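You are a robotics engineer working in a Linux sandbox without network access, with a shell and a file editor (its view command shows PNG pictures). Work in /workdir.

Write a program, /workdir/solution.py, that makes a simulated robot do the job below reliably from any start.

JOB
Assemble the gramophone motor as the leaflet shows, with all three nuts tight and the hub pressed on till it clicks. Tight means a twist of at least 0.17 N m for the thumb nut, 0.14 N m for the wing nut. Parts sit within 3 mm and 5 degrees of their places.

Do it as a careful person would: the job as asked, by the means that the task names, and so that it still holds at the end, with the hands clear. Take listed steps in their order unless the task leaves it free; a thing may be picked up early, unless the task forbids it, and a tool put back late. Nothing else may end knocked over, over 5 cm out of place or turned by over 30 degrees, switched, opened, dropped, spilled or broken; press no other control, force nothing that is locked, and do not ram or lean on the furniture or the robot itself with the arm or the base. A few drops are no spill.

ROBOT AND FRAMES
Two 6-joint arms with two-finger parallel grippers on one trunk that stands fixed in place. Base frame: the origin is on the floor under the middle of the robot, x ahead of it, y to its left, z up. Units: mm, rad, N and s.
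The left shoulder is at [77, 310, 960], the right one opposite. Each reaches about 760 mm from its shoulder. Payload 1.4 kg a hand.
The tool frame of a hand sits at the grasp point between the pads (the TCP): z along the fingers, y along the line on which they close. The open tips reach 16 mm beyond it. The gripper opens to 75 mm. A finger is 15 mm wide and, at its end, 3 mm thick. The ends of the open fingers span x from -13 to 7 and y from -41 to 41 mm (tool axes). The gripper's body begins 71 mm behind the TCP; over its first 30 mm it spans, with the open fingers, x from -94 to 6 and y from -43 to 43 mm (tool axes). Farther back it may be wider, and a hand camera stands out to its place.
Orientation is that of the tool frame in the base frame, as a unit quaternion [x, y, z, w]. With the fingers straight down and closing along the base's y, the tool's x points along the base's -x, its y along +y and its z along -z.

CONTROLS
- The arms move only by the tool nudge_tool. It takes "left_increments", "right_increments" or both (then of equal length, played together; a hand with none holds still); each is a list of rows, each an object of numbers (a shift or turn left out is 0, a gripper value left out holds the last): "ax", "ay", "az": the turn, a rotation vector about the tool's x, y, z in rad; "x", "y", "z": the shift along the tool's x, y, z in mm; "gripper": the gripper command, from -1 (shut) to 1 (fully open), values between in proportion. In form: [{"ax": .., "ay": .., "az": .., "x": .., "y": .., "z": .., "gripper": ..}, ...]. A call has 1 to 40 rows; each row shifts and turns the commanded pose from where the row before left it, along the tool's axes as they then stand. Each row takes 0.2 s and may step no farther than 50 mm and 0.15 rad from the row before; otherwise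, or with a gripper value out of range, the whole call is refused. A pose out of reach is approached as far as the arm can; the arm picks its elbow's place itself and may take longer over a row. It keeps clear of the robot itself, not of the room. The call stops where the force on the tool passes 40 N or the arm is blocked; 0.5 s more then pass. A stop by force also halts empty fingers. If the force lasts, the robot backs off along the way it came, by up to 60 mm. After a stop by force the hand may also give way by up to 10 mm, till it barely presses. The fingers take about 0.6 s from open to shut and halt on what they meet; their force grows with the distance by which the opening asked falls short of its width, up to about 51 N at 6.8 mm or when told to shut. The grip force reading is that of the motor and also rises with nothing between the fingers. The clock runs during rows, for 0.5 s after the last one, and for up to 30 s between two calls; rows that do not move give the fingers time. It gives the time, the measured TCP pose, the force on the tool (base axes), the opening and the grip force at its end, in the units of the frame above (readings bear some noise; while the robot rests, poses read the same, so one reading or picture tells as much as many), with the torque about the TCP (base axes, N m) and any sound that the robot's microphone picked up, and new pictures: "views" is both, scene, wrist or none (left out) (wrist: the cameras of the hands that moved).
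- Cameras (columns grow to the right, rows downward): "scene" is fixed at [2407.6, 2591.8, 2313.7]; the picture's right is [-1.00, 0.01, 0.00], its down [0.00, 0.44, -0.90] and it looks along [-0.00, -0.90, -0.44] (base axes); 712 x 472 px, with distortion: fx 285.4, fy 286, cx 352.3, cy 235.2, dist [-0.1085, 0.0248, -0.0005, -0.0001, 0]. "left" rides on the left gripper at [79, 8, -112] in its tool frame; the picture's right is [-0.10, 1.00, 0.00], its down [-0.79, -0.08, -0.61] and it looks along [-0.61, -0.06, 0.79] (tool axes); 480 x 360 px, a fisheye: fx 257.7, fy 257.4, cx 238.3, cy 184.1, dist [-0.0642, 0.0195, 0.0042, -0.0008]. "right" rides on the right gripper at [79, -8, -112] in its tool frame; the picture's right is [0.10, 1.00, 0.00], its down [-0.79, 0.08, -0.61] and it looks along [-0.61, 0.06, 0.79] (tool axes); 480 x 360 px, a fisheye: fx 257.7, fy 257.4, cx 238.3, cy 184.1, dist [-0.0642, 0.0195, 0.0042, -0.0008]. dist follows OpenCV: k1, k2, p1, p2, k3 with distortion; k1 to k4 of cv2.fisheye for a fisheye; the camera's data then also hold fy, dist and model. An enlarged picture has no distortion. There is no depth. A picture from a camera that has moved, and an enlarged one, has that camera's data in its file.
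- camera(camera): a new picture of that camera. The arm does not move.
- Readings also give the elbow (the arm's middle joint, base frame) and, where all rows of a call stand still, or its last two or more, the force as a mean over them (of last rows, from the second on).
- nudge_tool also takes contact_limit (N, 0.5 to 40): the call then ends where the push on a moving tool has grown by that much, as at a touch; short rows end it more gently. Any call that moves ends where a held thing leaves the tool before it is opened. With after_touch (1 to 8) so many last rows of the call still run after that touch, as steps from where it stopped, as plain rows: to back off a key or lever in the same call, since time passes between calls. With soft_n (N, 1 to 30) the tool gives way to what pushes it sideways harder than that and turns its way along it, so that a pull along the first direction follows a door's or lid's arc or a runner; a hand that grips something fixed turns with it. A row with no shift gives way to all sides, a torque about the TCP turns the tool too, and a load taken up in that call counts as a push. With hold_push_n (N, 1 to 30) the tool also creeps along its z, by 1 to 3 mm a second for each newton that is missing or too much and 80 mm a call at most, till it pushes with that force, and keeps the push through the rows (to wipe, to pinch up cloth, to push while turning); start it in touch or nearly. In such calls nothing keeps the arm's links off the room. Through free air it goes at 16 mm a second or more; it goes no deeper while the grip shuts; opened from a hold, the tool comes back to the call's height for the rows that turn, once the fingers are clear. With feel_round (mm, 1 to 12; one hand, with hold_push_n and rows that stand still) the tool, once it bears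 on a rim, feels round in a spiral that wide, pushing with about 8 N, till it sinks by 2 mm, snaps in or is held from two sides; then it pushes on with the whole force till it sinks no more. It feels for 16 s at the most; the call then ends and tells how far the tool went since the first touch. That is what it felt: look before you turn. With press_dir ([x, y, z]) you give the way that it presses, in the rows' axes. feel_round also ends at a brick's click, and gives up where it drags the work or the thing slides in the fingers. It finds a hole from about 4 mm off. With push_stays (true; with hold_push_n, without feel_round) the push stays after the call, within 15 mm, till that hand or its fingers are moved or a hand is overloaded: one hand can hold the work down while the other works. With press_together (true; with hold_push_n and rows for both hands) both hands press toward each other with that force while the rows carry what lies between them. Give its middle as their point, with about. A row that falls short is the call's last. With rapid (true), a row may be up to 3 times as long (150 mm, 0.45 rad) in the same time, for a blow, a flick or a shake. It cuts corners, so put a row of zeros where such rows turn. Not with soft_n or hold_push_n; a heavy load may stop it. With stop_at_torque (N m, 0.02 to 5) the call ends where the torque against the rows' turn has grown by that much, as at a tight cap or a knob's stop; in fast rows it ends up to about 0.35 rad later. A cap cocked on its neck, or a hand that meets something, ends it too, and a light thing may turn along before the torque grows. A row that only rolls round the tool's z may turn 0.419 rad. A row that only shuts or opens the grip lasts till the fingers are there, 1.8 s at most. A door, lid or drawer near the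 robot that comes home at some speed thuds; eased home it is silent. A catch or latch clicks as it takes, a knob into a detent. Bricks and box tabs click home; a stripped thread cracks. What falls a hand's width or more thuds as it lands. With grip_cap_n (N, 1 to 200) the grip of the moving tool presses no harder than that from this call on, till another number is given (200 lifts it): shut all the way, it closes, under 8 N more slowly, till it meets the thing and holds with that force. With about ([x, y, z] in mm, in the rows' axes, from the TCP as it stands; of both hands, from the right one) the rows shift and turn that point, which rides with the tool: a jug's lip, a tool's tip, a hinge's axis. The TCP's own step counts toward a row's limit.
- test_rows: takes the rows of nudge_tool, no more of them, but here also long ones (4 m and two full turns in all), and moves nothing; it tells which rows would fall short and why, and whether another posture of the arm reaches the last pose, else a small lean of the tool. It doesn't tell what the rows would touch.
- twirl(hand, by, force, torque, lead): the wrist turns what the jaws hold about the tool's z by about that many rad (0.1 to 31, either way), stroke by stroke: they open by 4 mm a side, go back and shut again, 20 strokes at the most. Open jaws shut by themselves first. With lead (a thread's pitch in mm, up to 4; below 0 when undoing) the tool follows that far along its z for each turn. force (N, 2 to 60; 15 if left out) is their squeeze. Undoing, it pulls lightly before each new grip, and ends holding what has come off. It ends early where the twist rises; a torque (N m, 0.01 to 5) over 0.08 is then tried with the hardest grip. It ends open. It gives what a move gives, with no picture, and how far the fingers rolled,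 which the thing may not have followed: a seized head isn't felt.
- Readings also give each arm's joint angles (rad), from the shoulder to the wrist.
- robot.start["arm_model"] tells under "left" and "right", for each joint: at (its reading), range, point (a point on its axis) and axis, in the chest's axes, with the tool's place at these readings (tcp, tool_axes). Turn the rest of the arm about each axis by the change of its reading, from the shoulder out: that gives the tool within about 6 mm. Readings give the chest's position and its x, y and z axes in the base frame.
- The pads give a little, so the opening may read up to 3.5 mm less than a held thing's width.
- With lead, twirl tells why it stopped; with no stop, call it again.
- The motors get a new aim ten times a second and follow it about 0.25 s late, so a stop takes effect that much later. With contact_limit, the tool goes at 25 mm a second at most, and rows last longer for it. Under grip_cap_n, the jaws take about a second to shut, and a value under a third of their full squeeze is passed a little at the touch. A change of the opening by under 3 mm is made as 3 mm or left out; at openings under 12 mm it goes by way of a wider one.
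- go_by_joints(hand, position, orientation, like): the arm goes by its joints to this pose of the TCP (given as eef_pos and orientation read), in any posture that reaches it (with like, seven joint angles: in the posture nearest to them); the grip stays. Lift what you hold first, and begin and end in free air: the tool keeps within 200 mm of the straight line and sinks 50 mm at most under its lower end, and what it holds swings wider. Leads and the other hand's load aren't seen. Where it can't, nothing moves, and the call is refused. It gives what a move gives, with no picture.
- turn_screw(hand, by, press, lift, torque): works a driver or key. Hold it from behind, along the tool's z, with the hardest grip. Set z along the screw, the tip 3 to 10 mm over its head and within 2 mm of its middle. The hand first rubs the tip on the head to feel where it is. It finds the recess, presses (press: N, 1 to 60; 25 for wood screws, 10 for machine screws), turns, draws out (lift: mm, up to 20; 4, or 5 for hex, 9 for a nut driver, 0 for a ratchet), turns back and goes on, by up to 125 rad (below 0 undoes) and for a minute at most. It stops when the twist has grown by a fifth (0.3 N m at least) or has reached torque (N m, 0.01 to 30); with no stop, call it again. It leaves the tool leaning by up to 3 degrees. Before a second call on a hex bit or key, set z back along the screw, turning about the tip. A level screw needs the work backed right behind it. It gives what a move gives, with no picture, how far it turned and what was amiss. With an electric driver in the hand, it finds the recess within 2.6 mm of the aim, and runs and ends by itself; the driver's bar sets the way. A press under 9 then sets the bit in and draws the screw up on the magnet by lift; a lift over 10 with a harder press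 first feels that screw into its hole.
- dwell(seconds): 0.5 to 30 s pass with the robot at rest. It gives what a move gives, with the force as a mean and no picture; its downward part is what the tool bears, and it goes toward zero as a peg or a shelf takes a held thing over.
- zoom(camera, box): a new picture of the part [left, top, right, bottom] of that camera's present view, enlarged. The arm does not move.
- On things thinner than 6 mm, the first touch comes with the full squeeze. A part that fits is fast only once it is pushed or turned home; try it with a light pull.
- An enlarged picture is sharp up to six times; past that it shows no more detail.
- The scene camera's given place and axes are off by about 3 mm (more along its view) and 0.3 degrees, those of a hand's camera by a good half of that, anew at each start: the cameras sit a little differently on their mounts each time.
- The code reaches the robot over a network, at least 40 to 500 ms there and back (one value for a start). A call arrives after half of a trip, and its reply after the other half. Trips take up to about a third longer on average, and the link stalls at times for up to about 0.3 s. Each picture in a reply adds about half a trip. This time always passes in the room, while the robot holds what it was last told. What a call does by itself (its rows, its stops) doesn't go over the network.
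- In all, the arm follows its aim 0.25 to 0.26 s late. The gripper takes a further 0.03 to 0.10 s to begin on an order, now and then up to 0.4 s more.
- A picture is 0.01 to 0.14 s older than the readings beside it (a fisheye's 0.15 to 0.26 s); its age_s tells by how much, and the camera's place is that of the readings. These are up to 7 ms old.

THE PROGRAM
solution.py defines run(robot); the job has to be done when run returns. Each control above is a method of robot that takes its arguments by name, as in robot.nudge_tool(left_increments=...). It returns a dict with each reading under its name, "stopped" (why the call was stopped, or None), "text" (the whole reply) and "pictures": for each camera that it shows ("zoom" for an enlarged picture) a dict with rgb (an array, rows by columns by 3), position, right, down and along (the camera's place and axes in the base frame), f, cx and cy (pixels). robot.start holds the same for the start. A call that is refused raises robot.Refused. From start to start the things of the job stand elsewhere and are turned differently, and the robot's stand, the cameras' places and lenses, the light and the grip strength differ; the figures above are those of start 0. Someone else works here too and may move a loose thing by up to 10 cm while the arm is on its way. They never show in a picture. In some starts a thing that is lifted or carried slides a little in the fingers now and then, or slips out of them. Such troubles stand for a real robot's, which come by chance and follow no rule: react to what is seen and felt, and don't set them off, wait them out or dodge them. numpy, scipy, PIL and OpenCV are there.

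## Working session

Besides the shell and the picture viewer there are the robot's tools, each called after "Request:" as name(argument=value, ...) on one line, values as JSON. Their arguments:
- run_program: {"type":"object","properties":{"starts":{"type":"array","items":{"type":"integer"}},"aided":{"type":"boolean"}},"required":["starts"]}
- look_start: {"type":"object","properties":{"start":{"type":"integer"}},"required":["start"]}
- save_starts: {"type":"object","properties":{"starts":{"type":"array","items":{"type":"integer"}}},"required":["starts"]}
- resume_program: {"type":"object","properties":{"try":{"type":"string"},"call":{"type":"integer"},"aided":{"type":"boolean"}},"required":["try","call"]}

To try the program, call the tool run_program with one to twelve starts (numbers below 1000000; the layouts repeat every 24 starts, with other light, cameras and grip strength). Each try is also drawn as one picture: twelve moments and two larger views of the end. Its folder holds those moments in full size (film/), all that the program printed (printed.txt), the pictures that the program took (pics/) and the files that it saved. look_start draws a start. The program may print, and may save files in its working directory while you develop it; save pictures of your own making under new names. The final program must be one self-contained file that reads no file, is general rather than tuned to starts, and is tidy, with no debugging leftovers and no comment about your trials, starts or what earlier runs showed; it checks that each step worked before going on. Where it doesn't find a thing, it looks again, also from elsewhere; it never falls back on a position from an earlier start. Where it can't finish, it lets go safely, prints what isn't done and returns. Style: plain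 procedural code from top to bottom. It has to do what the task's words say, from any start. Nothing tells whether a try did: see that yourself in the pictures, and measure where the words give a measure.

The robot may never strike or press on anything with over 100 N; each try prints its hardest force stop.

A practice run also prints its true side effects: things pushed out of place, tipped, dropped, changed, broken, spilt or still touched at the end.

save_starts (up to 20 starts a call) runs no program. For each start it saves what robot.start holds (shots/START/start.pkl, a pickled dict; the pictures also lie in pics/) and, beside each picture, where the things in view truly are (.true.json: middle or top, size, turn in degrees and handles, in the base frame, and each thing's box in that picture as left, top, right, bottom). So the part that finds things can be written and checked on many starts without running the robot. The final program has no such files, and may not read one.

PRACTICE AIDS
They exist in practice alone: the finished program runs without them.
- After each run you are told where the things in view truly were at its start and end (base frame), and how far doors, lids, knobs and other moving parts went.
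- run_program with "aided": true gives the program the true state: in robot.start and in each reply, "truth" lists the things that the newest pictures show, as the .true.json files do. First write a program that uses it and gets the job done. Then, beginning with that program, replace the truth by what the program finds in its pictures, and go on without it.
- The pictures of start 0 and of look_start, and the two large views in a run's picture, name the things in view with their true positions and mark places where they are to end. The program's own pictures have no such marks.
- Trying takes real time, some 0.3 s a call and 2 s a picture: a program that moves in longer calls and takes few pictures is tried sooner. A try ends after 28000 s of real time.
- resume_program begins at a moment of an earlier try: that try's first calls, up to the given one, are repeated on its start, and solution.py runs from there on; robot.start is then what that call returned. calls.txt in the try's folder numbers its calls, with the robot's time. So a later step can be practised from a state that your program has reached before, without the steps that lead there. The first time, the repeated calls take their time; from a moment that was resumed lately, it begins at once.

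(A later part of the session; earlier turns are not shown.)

View /workdir/tmp/o.png

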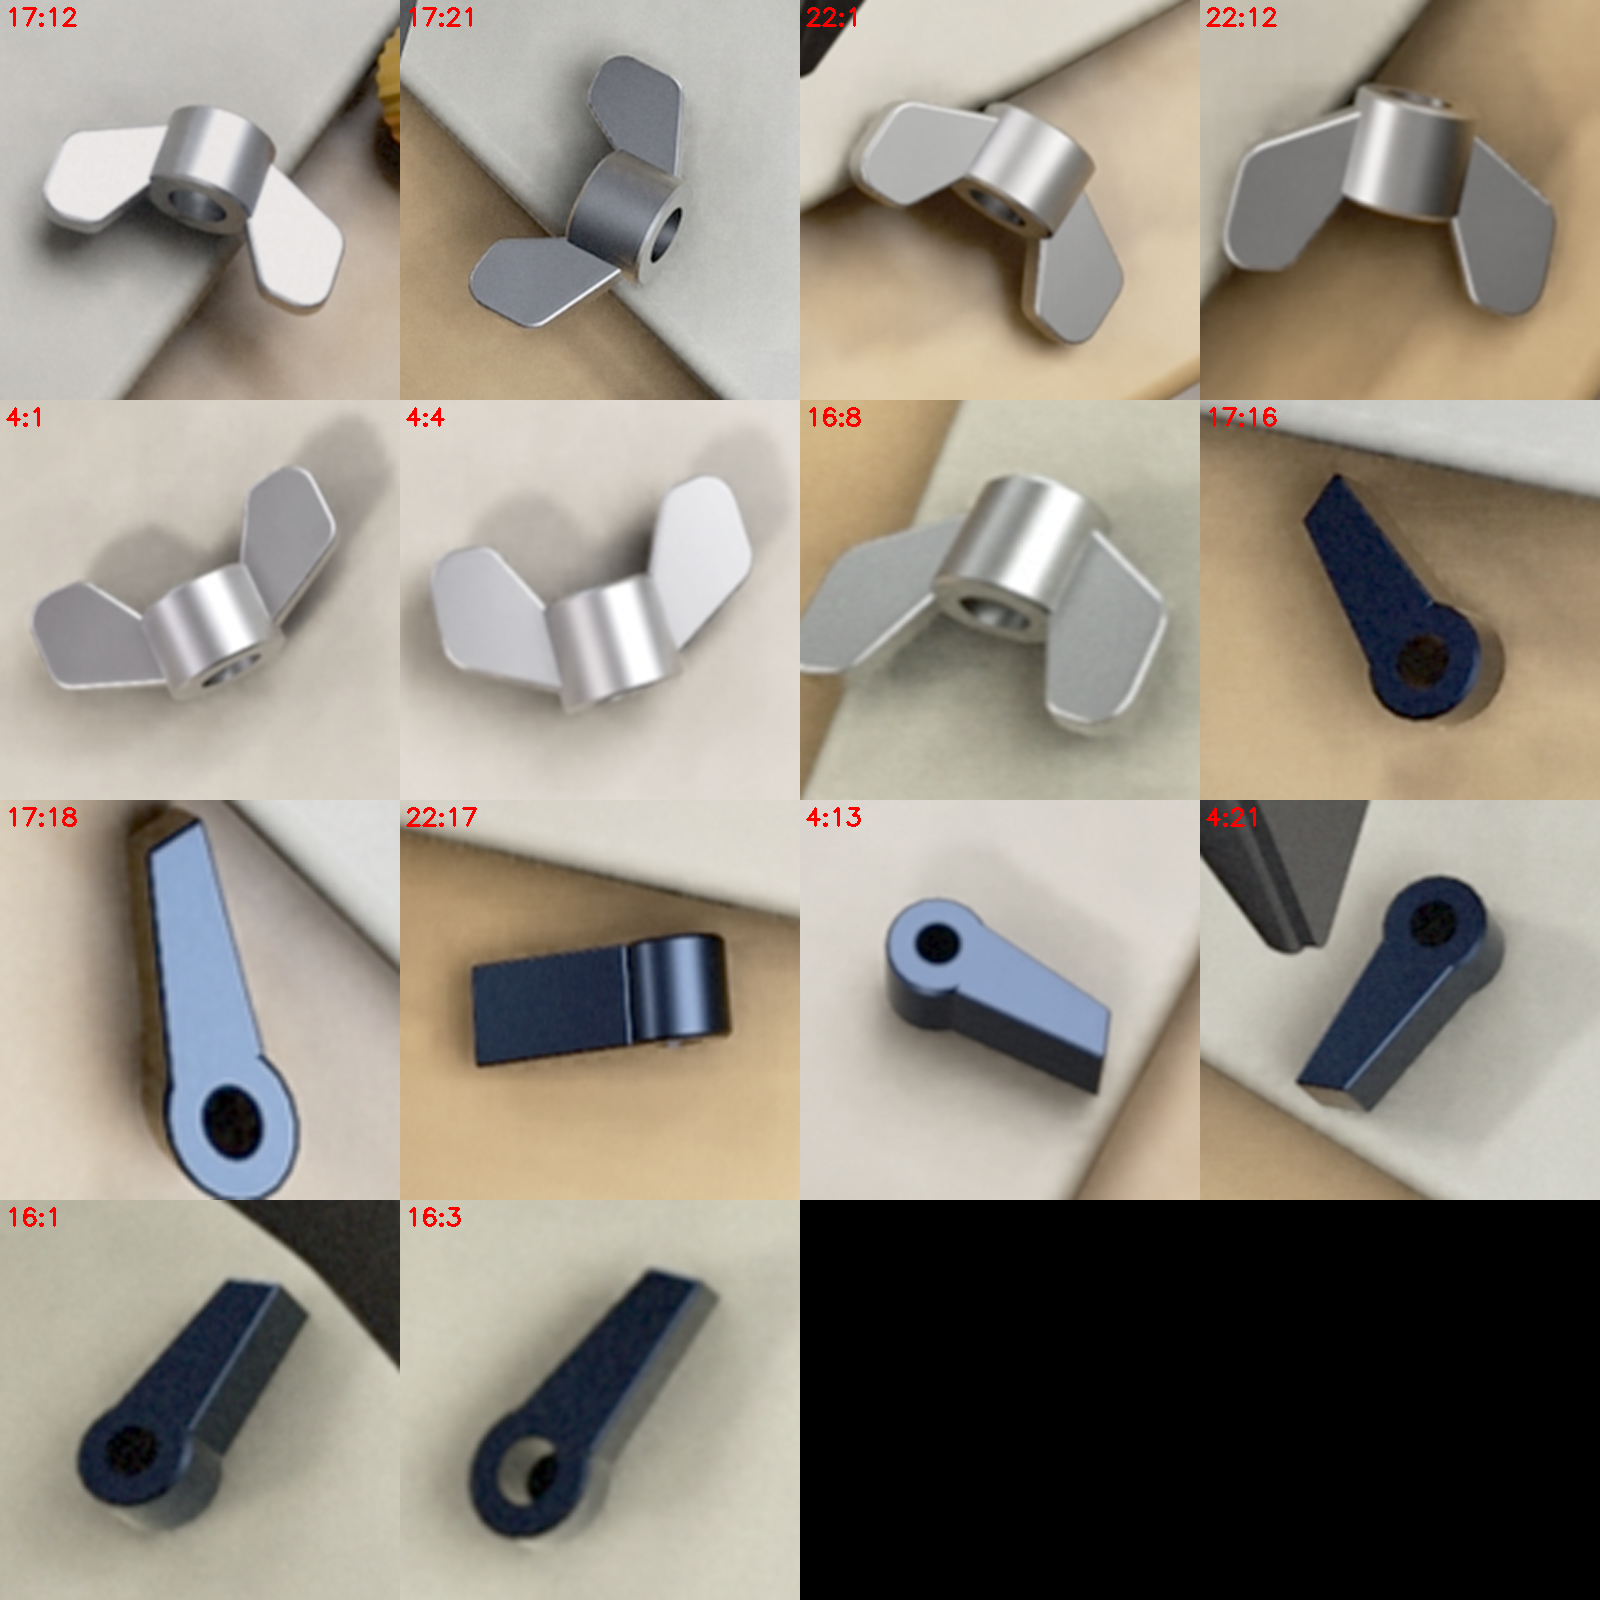

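```bash
cd /workdir; ls; wc -l src/*.py; cat mk.sh
```

```text
__pycache__
mk.sh
pics
runs
shots
solution.py
src
start0
tmp
   134 src/10_math.py
   181 src/20_solids.py
   170 src/25_things.py
   200 src/30_vision.py
   384 src/40_arm.py
   115 src/50_survey.py
   199 src/60_grips.py
   166 src/70_handling.py
    95 src/base0.py
    97 src/devhook.py
   149 src/eng0.py
    21 src/exp1.py
    31 src/exp10.py
    13 src/exp11.py
    18 src/exp12.py
    21 src/exp13.py
    36 src/exp14.py
    32 src/exp15.py
    41 src/exp16.py
    32 src/exp17.py
    52 src/exp18.py
    26 src/exp19.py
    28 src/exp2.py
    15 src/exp20.py
    22 src/exp21.py
    28 src/exp3.py
    32 src/exp4.py
    21 src/exp5.py
    58 src/exp6.py
    28 src/exp7.py
    17 src/exp8.py
    20 src/exp9.py
  2482 total
#!/bin/bash
# ./mk.sh            final build;  ./mk.sh expN [state.pkl]   dev build
cd /workdir
cat src/[1-8][0-9]_*.py > solution.py
if [ -n "$1" ]; then
  cat src/devhook.py >> solution.py
  if [ -n "$2" ]; then python3 -c "
import base64,zlib,sys
print('STATE=',repr(base64.b64encode(zlib.compress(open('$2','rb').read(),9)).decode()))" >> solution.py; fi
  cat src/$1.py >> solution.py
fi
python3 -m py_compile solution.py && wc -l solution.py
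```

```bash
cd /workdir; cat src/10_math.py src/20_solids.py src/25_things.py
```

```text
"""Assembles the gramophone motor. Lengths are in mm, angles in rad, poses are 4x4 matrices."""
from functools import lru_cache
from types import SimpleNamespace

import cv2
import numpy as np
from scipy.spatial import ConvexHull
from scipy.spatial.transform import Rotation

job = SimpleNamespace()     # what is known while the job runs; filled in by run()


# ---------------------------------------------------------------- poses

UP = np.array([0.0, 0.0, 1.0])
DEG = np.pi / 180


def unit(v):
    v = np.asarray(v, float)
    return v / (np.linalg.norm(v, axis=-1, keepdims=True) + 1e-12)


def rot(v):
    return cv2.Rodrigues(np.asarray(v, float))[0]


def rotvec(R):
    return Rotation.from_matrix(R).as_rotvec()


def pose(R=np.eye(3), p=(0, 0, 0)):
    T = np.eye(4)
    T[:3, :3], T[:3, 3] = R, p
    return T


def shift(x, y, z):
    return pose(p=(x, y, z))


def spin(angle):
    return pose(rot([0, 0, angle]))


def inv(T):
    return pose(T[:3, :3].T, -T[:3, :3].T @ T[:3, 3])


def apply(T, points):
    return np.asarray(points, float) @ T[:3, :3].T + T[:3, 3]


def twist(x, pivot=np.zeros(3)):
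    """The motion that turns by x[3:] about the pivot and shifts by x[:3]."""
    R = rot(x[3:])
    return pose(R, pivot + x[:3] - R @ pivot)


def untwist(T, pivot=np.zeros(3)):
    return np.r_[apply(T, pivot) - pivot, rotvec(T[:3, :3])]


def turn_onto(a, b):
    """The least rotation that takes direction a to direction b."""
    a, b = unit(a), unit(b)
    axis = np.cross(a, b)
    if np.linalg.norm(axis) < 1e-9:
        axis = np.cross(a, [0.6, 0.8, 0.0])
    return rot(unit(axis) * np.arccos(np.clip(a @ b, -1, 1)))


def angle_between(a, b):
    return np.arccos(np.clip(unit(a) @ unit(b), -1, 1))


def heading(T):
    return np.arctan2(T[1, 0], T[0, 0])


def wrap(angle, period=2 * np.pi):
    return (angle + period / 2) % period - period / 2


def downward(yaw, lean):
    """Fingers down with the camera behind them, facing yaw, the tips leaning forward by lean."""
    return rot([0, 0, yaw]) @ rot([0, -lean, 0]) @ np.diag([-1.0, 1.0, -1.0])


# ---------------------------------------------------------------- the arms' geometry

HANDS = {'left': 1.0, 'right': -1.0}
WRIST = np.array([-44.0, 0.0, -166.3])
UPPER_ARM, FOREARM, WRIST_LINK, ELBOW_BEND = 264.0, 252.2, 74.0, 0.2401
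JOINT_LOW = np.array([-2.583, -1.536, ELBOW_BEND + 0.1, -1.536, 0.035, -2.059])
JOINT_HIGH = np.array([3.019, 2.059, 3.054, 1.536, 3.107, 2.059])


def shoulder(hand):
    return np.array([60.0, 300.0 * HANDS[hand], 960.0])


def forward(hand, q):
    """The tool's pose at six joint angles."""
    side = HANDS[hand]
    a, b, c = q[1], q[1] + q[2] - ELBOW_BEND, q[1] + q[2] + q[3]
    out = 20 + UPPER_ARM * np.sin(a) + FOREARM * np.sin(b) + WRIST_LINK * np.sin(c)
    up = UPPER_ARM * np.cos(a) + FOREARM * np.cos(b) + WRIST_LINK * np.cos(c)
    swing = rot([0, 0, -side * q[0]])
    R = swing @ rot([0, c, 0]) @ rot([side * (np.pi / 2 - q[4]), 0, 0]) @ rot([0, 0, -side * q[5]])
    return pose(R, shoulder(hand) + swing @ [out, 0, up] - R @ WRIST)


def backward(hand, T):
    """The six joint angles for a pose of the tool; the elbow is straight if that is too far."""
    side = HANDS[hand]
    w = apply(T, WRIST) - shoulder(hand)
    swing = np.arctan2(w[1], w[0])
    R = rot([0, 0, -swing]) @ T[:3, :3]
    c = np.arctan2(R[0, 2], R[2, 2]) % (2 * np.pi)
    out = np.hypot(w[0], w[1]) - 20 - WRIST_LINK * np.sin(c)
    up = w[2] - WRIST_LINK * np.cos(c)
    cosine = min((out ** 2 + up ** 2 - UPPER_ARM ** 2 - FOREARM ** 2) / (2 * UPPER_ARM * FOREARM), 1.0)
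    bend = np.arccos(cosine)
    a = np.arctan2(out, up) - np.arctan2(FOREARM * np.sin(bend), UPPER_ARM + FOREARM * cosine)
    return np.array([-side * swing, a, bend + ELBOW_BEND, c - a - bend - ELBOW_BEND,
                     np.pi / 2 + side * np.arcsin(np.clip(R[1, 2], -1, 1)),
                     -side * np.arctan2(R[1, 0], R[1, 1])])


def within_limits(hand, T):
    return forward(hand, np.clip(backward(hand, T), JOINT_LOW + 0.01, JOINT_HIGH - 0.01))


# ---------------------------------------------------------------- solids
# A solid holds samples of its visible edges, the rods and convex hulls that hide things behind
# them, and coloured convex lumps that stand for its bulk.

SAMPLE = 0.5
POINT, ALONG, FACE_A, FACE_B, BRIGHT = (slice(i, i + 3) for i in range(0, 15, 3))
LIMB, CREASE, TOOTH = 15, 16, 17


def solid():
    return SimpleNamespace(edges=np.zeros((0, 18)), rods=np.zeros((0, 5)), hulls=[], lumps=[], inset=0.25)


def add_edge(m, points, along, face_a, face_b, bright=(0, 0, 0), limb=0.0, crease=1.0, tooth=0.0):
    """bright points to the edge's brighter side; limb is the radius of a round flank; crease is the
    edge's weight where both of its faces show."""
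    rows = np.zeros((len(points), 18))
    for columns, value in ((POINT, points), (ALONG, along), (FACE_A, face_a), (FACE_B, face_b),
                           (BRIGHT, bright), (LIMB, limb), (CREASE, crease), (TOOTH, tooth)):
        rows[:, columns] = value
    m.edges = np.vstack([m.edges, rows])


def steps_along(length):
    count = max(1, int(length / SAMPLE))
    return (np.arange(count) + 0.5) / count


def add_line(m, a, b, face_a, face_b, **kind):
    a, b = np.asarray(a, float), np.asarray(b, float)
    points = a + np.outer(steps_along(np.linalg.norm(b - a)), b - a)
    add_edge(m, points, unit(b - a), face_a, face_b, **kind)


def spokes(angles):
    return np.c_[np.cos(angles), np.sin(angles), np.zeros(len(angles))]


def add_ring(m, centre, radius, face_a, face_b, hole=False):
    """The faces' normals are given as (outward, upward)."""
    out = spokes(2 * np.pi * steps_along(2 * np.pi * radius))
    add_edge(m, centre + radius * out, np.cross(UP, out), face_a[0] * out + face_a[1] * UP,
             face_b[0] * out + face_b[1] * UP, bright=out * hole)


def add_bore(m, x, y, z, radius, facing=1):
    add_ring(m, (x, y, z), radius, (0, facing), (0, facing), hole=True)


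def add_rod(m, colour, x, y, radius, z0, z1, top_radius=None):
    top_radius = top_radius or radius
    m.rods = np.vstack([m.rods, (x, y, min(radius, top_radius), z0, z1)])
    out = spokes(np.arange(20) * np.pi / 10)
    m.lumps.append((np.vstack([(x, y, z0) + radius * out, (x, y, z1) + top_radius * out]), colour))


def add_lathe(m, colour, profile, x=0.0, y=0.0):
    """A turned piece; its profile of (radius, height) runs from below up. Inner corners get a ring."""
    profile = np.array(profile, float)
    normals = unit(np.diff(profile, axis=0)[:, ::-1] * [1, -1])
    for (radius, z), before, after in zip(profile[1:], normals, normals[1:]):
        add_ring(m, (x, y, z), radius, before, after)
    for (r0, z0), (r1, z1) in zip(profile, profile[1:]):
        if z1 > z0:
            add_rod(m, colour, x, y, r0, z0, z1, r1)
            t = steps_along(z1 - z0)
            for side in (1, -1):
                add_edge(m, (x, y, z0) + np.outer(t * (z1 - z0), UP), UP, 0, 0,
                         limb=side * (r0 + t * (r1 - r0)))


def add_post(m, x, y, radius, z0, z1, point, tip_radius):
    add_lathe(m, 'steel', [(radius, z0), (radius, z1 - point), (tip_radius, z1), (0, z1)], x, y)


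def add_hull(m, colour, corners):
    corners = np.asarray(corners, float)
    m.hulls.append(np.unique(ConvexHull(corners).equations.round(4), axis=0))
    m.lumps.append((corners, colour))


def add_prism(m, colour, base, rise, dark=False, skip=(), **kind):
    """A convex polygon drawn out along rise; the sides listed in skip get no edges."""
    base, rise = np.asarray(base, float), np.asarray(rise, float)
    add_hull(m, colour, np.vstack([base, base + rise]))
    up, following = unit(rise), np.roll(base, -1, 0)
    outs = unit(np.cross(following - base, up))
    outs *= np.sign(((base - base.mean(0)) * outs).sum(1))[:, None]
    for i, (a, b, out) in enumerate(zip(base, following, outs)):
        if i in skip:
            continue
        lines = [(a, b, -up), (a + rise, b + rise, up)]
        if (i - 1) % len(base) not in skip:
            lines.append((a, a + rise, outs[i - 1]))
        for start, end, face in lines:
            add_line(m, start, end, out, face, bright=(out + face) * dark, **kind)


def oblong(x0, x1, y0, y1, z):
    return np.array([(x0, y0, z), (x1, y0, z), (x1, y1, z), (x0, y1, z)], float)


def add_box(m, colour, x0, x1, y0, y1, z0, z1, **kind):
    add_prism(m, colour, oblong(x0, x1, y0, y1, z0), (0, 0, z1 - z0), **kind)


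def add_gear(m, colour, count, tooth, z0, z1, uprights=False):
    """tooth lists the corners of one tooth as (fraction of the pitch, radius)."""
    radii = [radius for _, radius in tooth]
    add_rod(m, colour, 0, 0, max(radii), z0, z1)
    m.rods[-1, 2] = min(radii)
    angles = [(i + part) * 2 * np.pi / count for i in range(count) for part, _ in tooth]
    corners = spokes(angles) * np.tile(radii, count)[:, None]
    outs = unit(np.cross(np.roll(corners, -1, 0) - corners, UP))
    for i, (a, b, out) in enumerate(zip(corners, np.roll(corners, -1, 0), outs)):
        add_line(m, a + z1 * UP, b + z1 * UP, out, UP, tooth=1)
        add_line(m, a + z0 * UP, b + z0 * UP, out, -UP, tooth=1)
        if uprights and radii[i % len(tooth)] == max(radii):
            add_line(m, a + z0 * UP, a + z1 * UP, out, outs[i - 1], tooth=1)


def spur(root, tip):
    return [(-0.4, root), (-0.1, tip), (0.1, tip), (0.4, root)]


def joined(pieces):
    """One solid from upright (solid, pose) pieces; how their teeth are turned counts as unknown."""
    whole = solid()
    for m, T in pieces:
        edges = m.edges[m.edges[:, TOOTH] == 0]
        edges[:, :15] = (edges[:, :15].reshape(-1, 3) @ T[:3, :3].T).reshape(-1, 15)
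        edges[:, POINT] += T[:3, 3]
        whole.edges = np.vstack([whole.edges, edges])
        for x, y, radius, z0, z1 in m.rods:
            x, y, lift = apply(T, (x, y, 0))
            whole.rods = np.vstack([whole.rods, (x, y, radius, z0 + lift, z1 + lift)])
        whole.hulls += [planes @ inv(T) for planes in m.hulls]
        whole.lumps += [(apply(T, corners), colour) for corners, colour in m.lumps]
    return whole


def corners_of(m):
    return np.vstack([corners for corners, _ in m.lumps])


def middle_of(m, T):
    corners = corners_of(m)
    return apply(T, (corners.min(0) + corners.max(0)) / 2)


def size_of(m):
    return np.linalg.norm(np.ptp(corners_of(m), axis=0))


def swollen(m, by):
    """The solid, hiding a little more than it does."""
    return SimpleNamespace(**{**vars(m), 'inset': -by})


def hidden(m, eye, points):
    """Which of the points the solid hides from the eye; all in the solid's frame."""
    rays, inset = eye - points, m.inset
    x, y, radius, z0, z1 = m.rods.T
    px, py = points[:, :1] - x, points[:, 1:2] - y
    a = (rays[:, :2] ** 2).sum(1)[:, None] + 1e-9
    b = px * rays[:, :1] + py * rays[:, 1:2]
    square = b * b - a * (px * px + py * py - (radius - inset) ** 2)
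    root = np.sqrt(np.maximum(square, 0))
    low = (z0 + inset / 2 - points[:, 2:]) / (rays[:, 2:] + 1e-9)
    high = (z1 - inset / 2 - points[:, 2:]) / (rays[:, 2:] + 1e-9)
    enter = np.maximum(np.maximum((-b - root) / a, np.minimum(low, high)), 0)
    leave = np.minimum(np.minimum((-b + root) / a, np.maximum(low, high)), 1)
    covered = ((square > 0) & (enter < leave)).any(1)
    for planes in m.hulls:
        rate = rays @ planes[:, :3].T + 1e-9
        t = -(points @ planes[:, :3].T + planes[:, 3] + inset) / rate
        enter = np.maximum(np.where(rate < 0, t, 0).max(1), 0)
        covered |= enter < np.minimum(np.where(rate > 0, t, 1).min(1), 1)
    return covered


# ---------------------------------------------------------------- the things of the job
# Each stands on z = 0, and a part's origin lies on the axis of its bore. The bed's own frame (x away
# from the robot, y to its left) is the frame in which all the work is planned.

STUD, ARBOR, WHEEL_POST, BUSH, GOVERNOR_POST = 100.0, 50.0, 5.0, -31.0, -59.0     # y on the bed
PLATE_TOP, WASHER_TOP, BRIDGE_LEVEL, BRIDGE_TOP = 16.0, 18.0, 78.0, 86.0          # z on the bed
BRAKE_X, BRAKE_PINS = -31.0, (-46.0, -72.0)
PAWL_PIN, STOP_PIN = (10.9, 23.5), (-5.0, 20.55)
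BOARD_TOP, TABLE_TOP = 0.0, -12.0
BOARD = (-140.0, 160.0, -400.0, 400.0)                                            # the board under the bed


def make_bed():
    m = solid()
    add_box(m, 'dark', -54.6, 54.6, -119.6, 119.6, 0.4, 15.6, dark=True, crease=0)
    label = oblong(-52, -38, 0, 100, PLATE_TOP)
    for a, b in zip(label, np.roll(label, -1, 0)):
        add_line(m, a, b, UP, UP, bright=unit(np.cross(UP, b - a)))
    for y in (STUD, -STUD):
        add_post(m, 0, y, 3, PLATE_TOP, 103, 1.5, 2)
    for y, washer, radius, top, point, tip in ((ARBOR, 7.95, 4, 105, 1.6, 2.95), (WHEEL_POST, 6.95, 3, 85, 2, 1.2),
                                               (GOVERNOR_POST, 6.35, 2.45, 85, 2, 1)):
        add_lathe(m, 'brass', [(washer, PLATE_TOP), (washer, WASHER_TOP), (0, WASHER_TOP)], 0, y)
        add_post(m, 0, y, radius, WASHER_TOP, top, point, tip)
    add_lathe(m, 'brass', [(7.9, PLATE_TOP), (7.9, 36), (0, 36)], 0, BUSH)
    add_bore(m, 0, BUSH, 36, 3.6)
    for y in BRAKE_PINS:
        add_post(m, BRAKE_X, y, 2.25, PLATE_TOP, 25.1, 1.5, 1.4)
    return m


def make_barrel():
    m = solid()
    add_gear(m, 'brass', 72, spur(34.75, 37), 0, 4)
    add_lathe(m, 'dark', [(29, 4), (29, 30.7), (0, 30.7)])
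    add_lathe(m, 'brass', [(8.8, 30.7), (8.8, 32), (0, 32)])
    add_bore(m, 0, 0, 32, 4.25)
    add_bore(m, 0, 0, 0, 4.25, facing=-1)
    return m


def make_spindle():
    m = solid()
    add_lathe(m, 'steel', [(0, 0), (2, 0), (3.45, 2), (3.45, 21.5)])
    add_gear(m, 'red', 44, spur(20.9, 22.6), 21.5, 25.3)
    add_lathe(m, 'steel', [(3.45, 25.3), (3.45, 35)])
    add_lathe(m, 'steel', [(8.7, 35), (8.7, 48)])
    add_lathe(m, 'steel', [(8, 48), (3.45, 48), (3.45, 86.6), (2, 90), (0, 90)])
    return m


def make_second_wheel():
    m = solid()
    add_lathe(m, 'steel', [(9.9, 0), (9.9, 8)])
    add_lathe(m, 'brass', [(6.3, 8), (6.3, 36)])
    add_gear(m, 'brass', 56, spur(27, 28.85), 35.8, 39.75)
    add_lathe(m, 'brass', [(8.85, 39.75), (8.85, 55.7), (0, 55.7)])
    add_bore(m, 0, 0, 55.9, 3.3)
    return m


def make_governor():
    m = solid()
    add_lathe(m, 'steel', [(0, 0), (5, 0), (5, 17), (6.7, 17), (6.7, 27), (4.75, 27), (4.75, 50.6)])
    add_rod(m, 'dark', 0, 0, 13, 37, 47)
    add_lathe(m, 'brass', [(0, 50.6), (16, 50.6), (16, 58), (0, 58)])
    add_bore(m, 0, 0, 58, 2.55)
    return m


def make_brake():
    m = solid()
    add_box(m, 'red', -8.8, 8.8, -18.85, 18.85, 0, 10)
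    add_box(m, 'red', -5.75, 6.8, -6.8, 6.8, 10, 61)
    add_box(m, 'steel', 6.8, 14, -4.8, 4.8, 52, 60)
    for y in (-13, 13):
        add_bore(m, 0, y, 10, 2.9)
    return m


def make_pillar():
    m = solid()
    add_lathe(m, 'steel', [(0, 0.2), (8, 0.2), (8, 61.8), (0, 61.8)])
    add_bore(m, 0, 0, 62, 3.3)
    add_bore(m, 0, 0, 0, 3.3, facing=-1)
    return m


def make_bridge():
    m = solid()
    add_box(m, 'green', -20, 20, -116, 116, 0, 8)
    for y, radius in ((STUD, 3.45), (-STUD, 3.45), (ARBOR, 4.45), (WHEEL_POST, 3.5), (BUSH, 4.35), (GOVERNOR_POST, 2.95)):
        add_bore(m, 0, y, 8, radius)
    add_post(m, *PAWL_PIN, 2.15, 8, 19, 1.1, 1.1)
    add_post(m, *STOP_PIN, 1.5, 8, 15, 1, 0.6)
    return m


def make_thumb_nut():
    m = solid()
    add_lathe(m, 'brass', [(0, 0), (7, 0), (7, 4.2)])
    add_lathe(m, 'brass', [(11.7, 4.2), (11.7, 13.8)])
    add_gear(m, 'brass', 24, [(-0.4, 11.45), (-0.18, 11.93), (0.18, 11.93), (0.4, 11.45)], 4.2, 13.8)
    add_bore(m, 0, 0, 14, 3.35)
    add_bore(m, 0, 0, 0, 3.35, facing=-1)
    return m


def make_ratchet():
    m = solid()
    add_gear(m, 'steel', 24, [(0, 17.25), (0.2, 20.1)], 0, 8, uprights=True)
    add_bore(m, 0, 0, 8, 4.35)
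    add_bore(m, 0, 0, 0, 4.35, facing=-1)
    return m


def make_pawl():
    m = solid()
    add_lathe(m, 'dark', [(0, 0), (5.45, 0), (5.45, 10), (0, 10)])
    add_prism(m, 'dark', [(3.2, -3.7, 0), (20.5, -2, 0), (18.2, 3.05, 0), (3.2, 4.4, 0)], (0, 0, 10), skip=(3,))
    add_bore(m, 0, 0, 10, 2.5)
    add_bore(m, 0, 0, 0, 2.5, facing=-1)
    return m


def make_wing_nut():
    m = solid()
    add_lathe(m, 'steel', [(0, 0), (8, 0), (8, 11.4), (0, 11.4)])
    add_bore(m, 0, 0, 11.4, 4.5)
    add_bore(m, 0, 0, 0, 4.5, facing=-1)
    wing = [(8, 2.3), (21, 8.6), (21.5, 11), (21.5, 20), (13.2, 21), (8, 11.9)]
    for side in (1, -1):
        add_prism(m, 'steel', [(-2, side * y, z) for y, z in wing], (4, 0, 0), skip=(5,))
    return m


def make_hub():
    m = solid()
    add_lathe(m, 'steel', [(0, 0), (10.8, 0), (10.8, 12.6), (24, 12.6), (24, 20.8), (0, 20.8)])
    add_lathe(m, 'red', [(22.2, 20.8), (22.2, 21.8), (0, 21.8)])
    add_lathe(m, 'steel', [(9, 21.8), (3.5, 21.8), (3.5, 29.5), (1.5, 32), (0, 32)])
    return m


def make_peg_board():
    m = solid()
    add_box(m, 'wood', -69.6, 69.6, -109.6, 109.6, 0.4, 7.6, crease=0.3)
    m.hulls = []
    add_lathe(m, 'brass', [(11, 8), (11, 24), (0, 24)], 40, -75)
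    return m


def make_bridge_rest():
    m = solid()
    for y in (-80, 80):
        add_box(m, 'wood', -30, 30, y - 5, y + 5, 0, 10)
    add_box(m, 'wood', -5, 5, -75, 75, 0, 10)
    return m


def make_surroundings():
    """The board, and the room to leave for the leaflet that leans behind it."""
    m = solid()
    add_box(m, 'steel', *BOARD, TABLE_TOP, BOARD_TOP)
    m.hulls[0] = m.hulls[0] @ shift(0, 0, 2)
    for step in range(24):
        m.lumps.append((oblong(188 + 8 * step, 520, -290, 220, 14 * (step + 1)), 'steel'))
    return m
```

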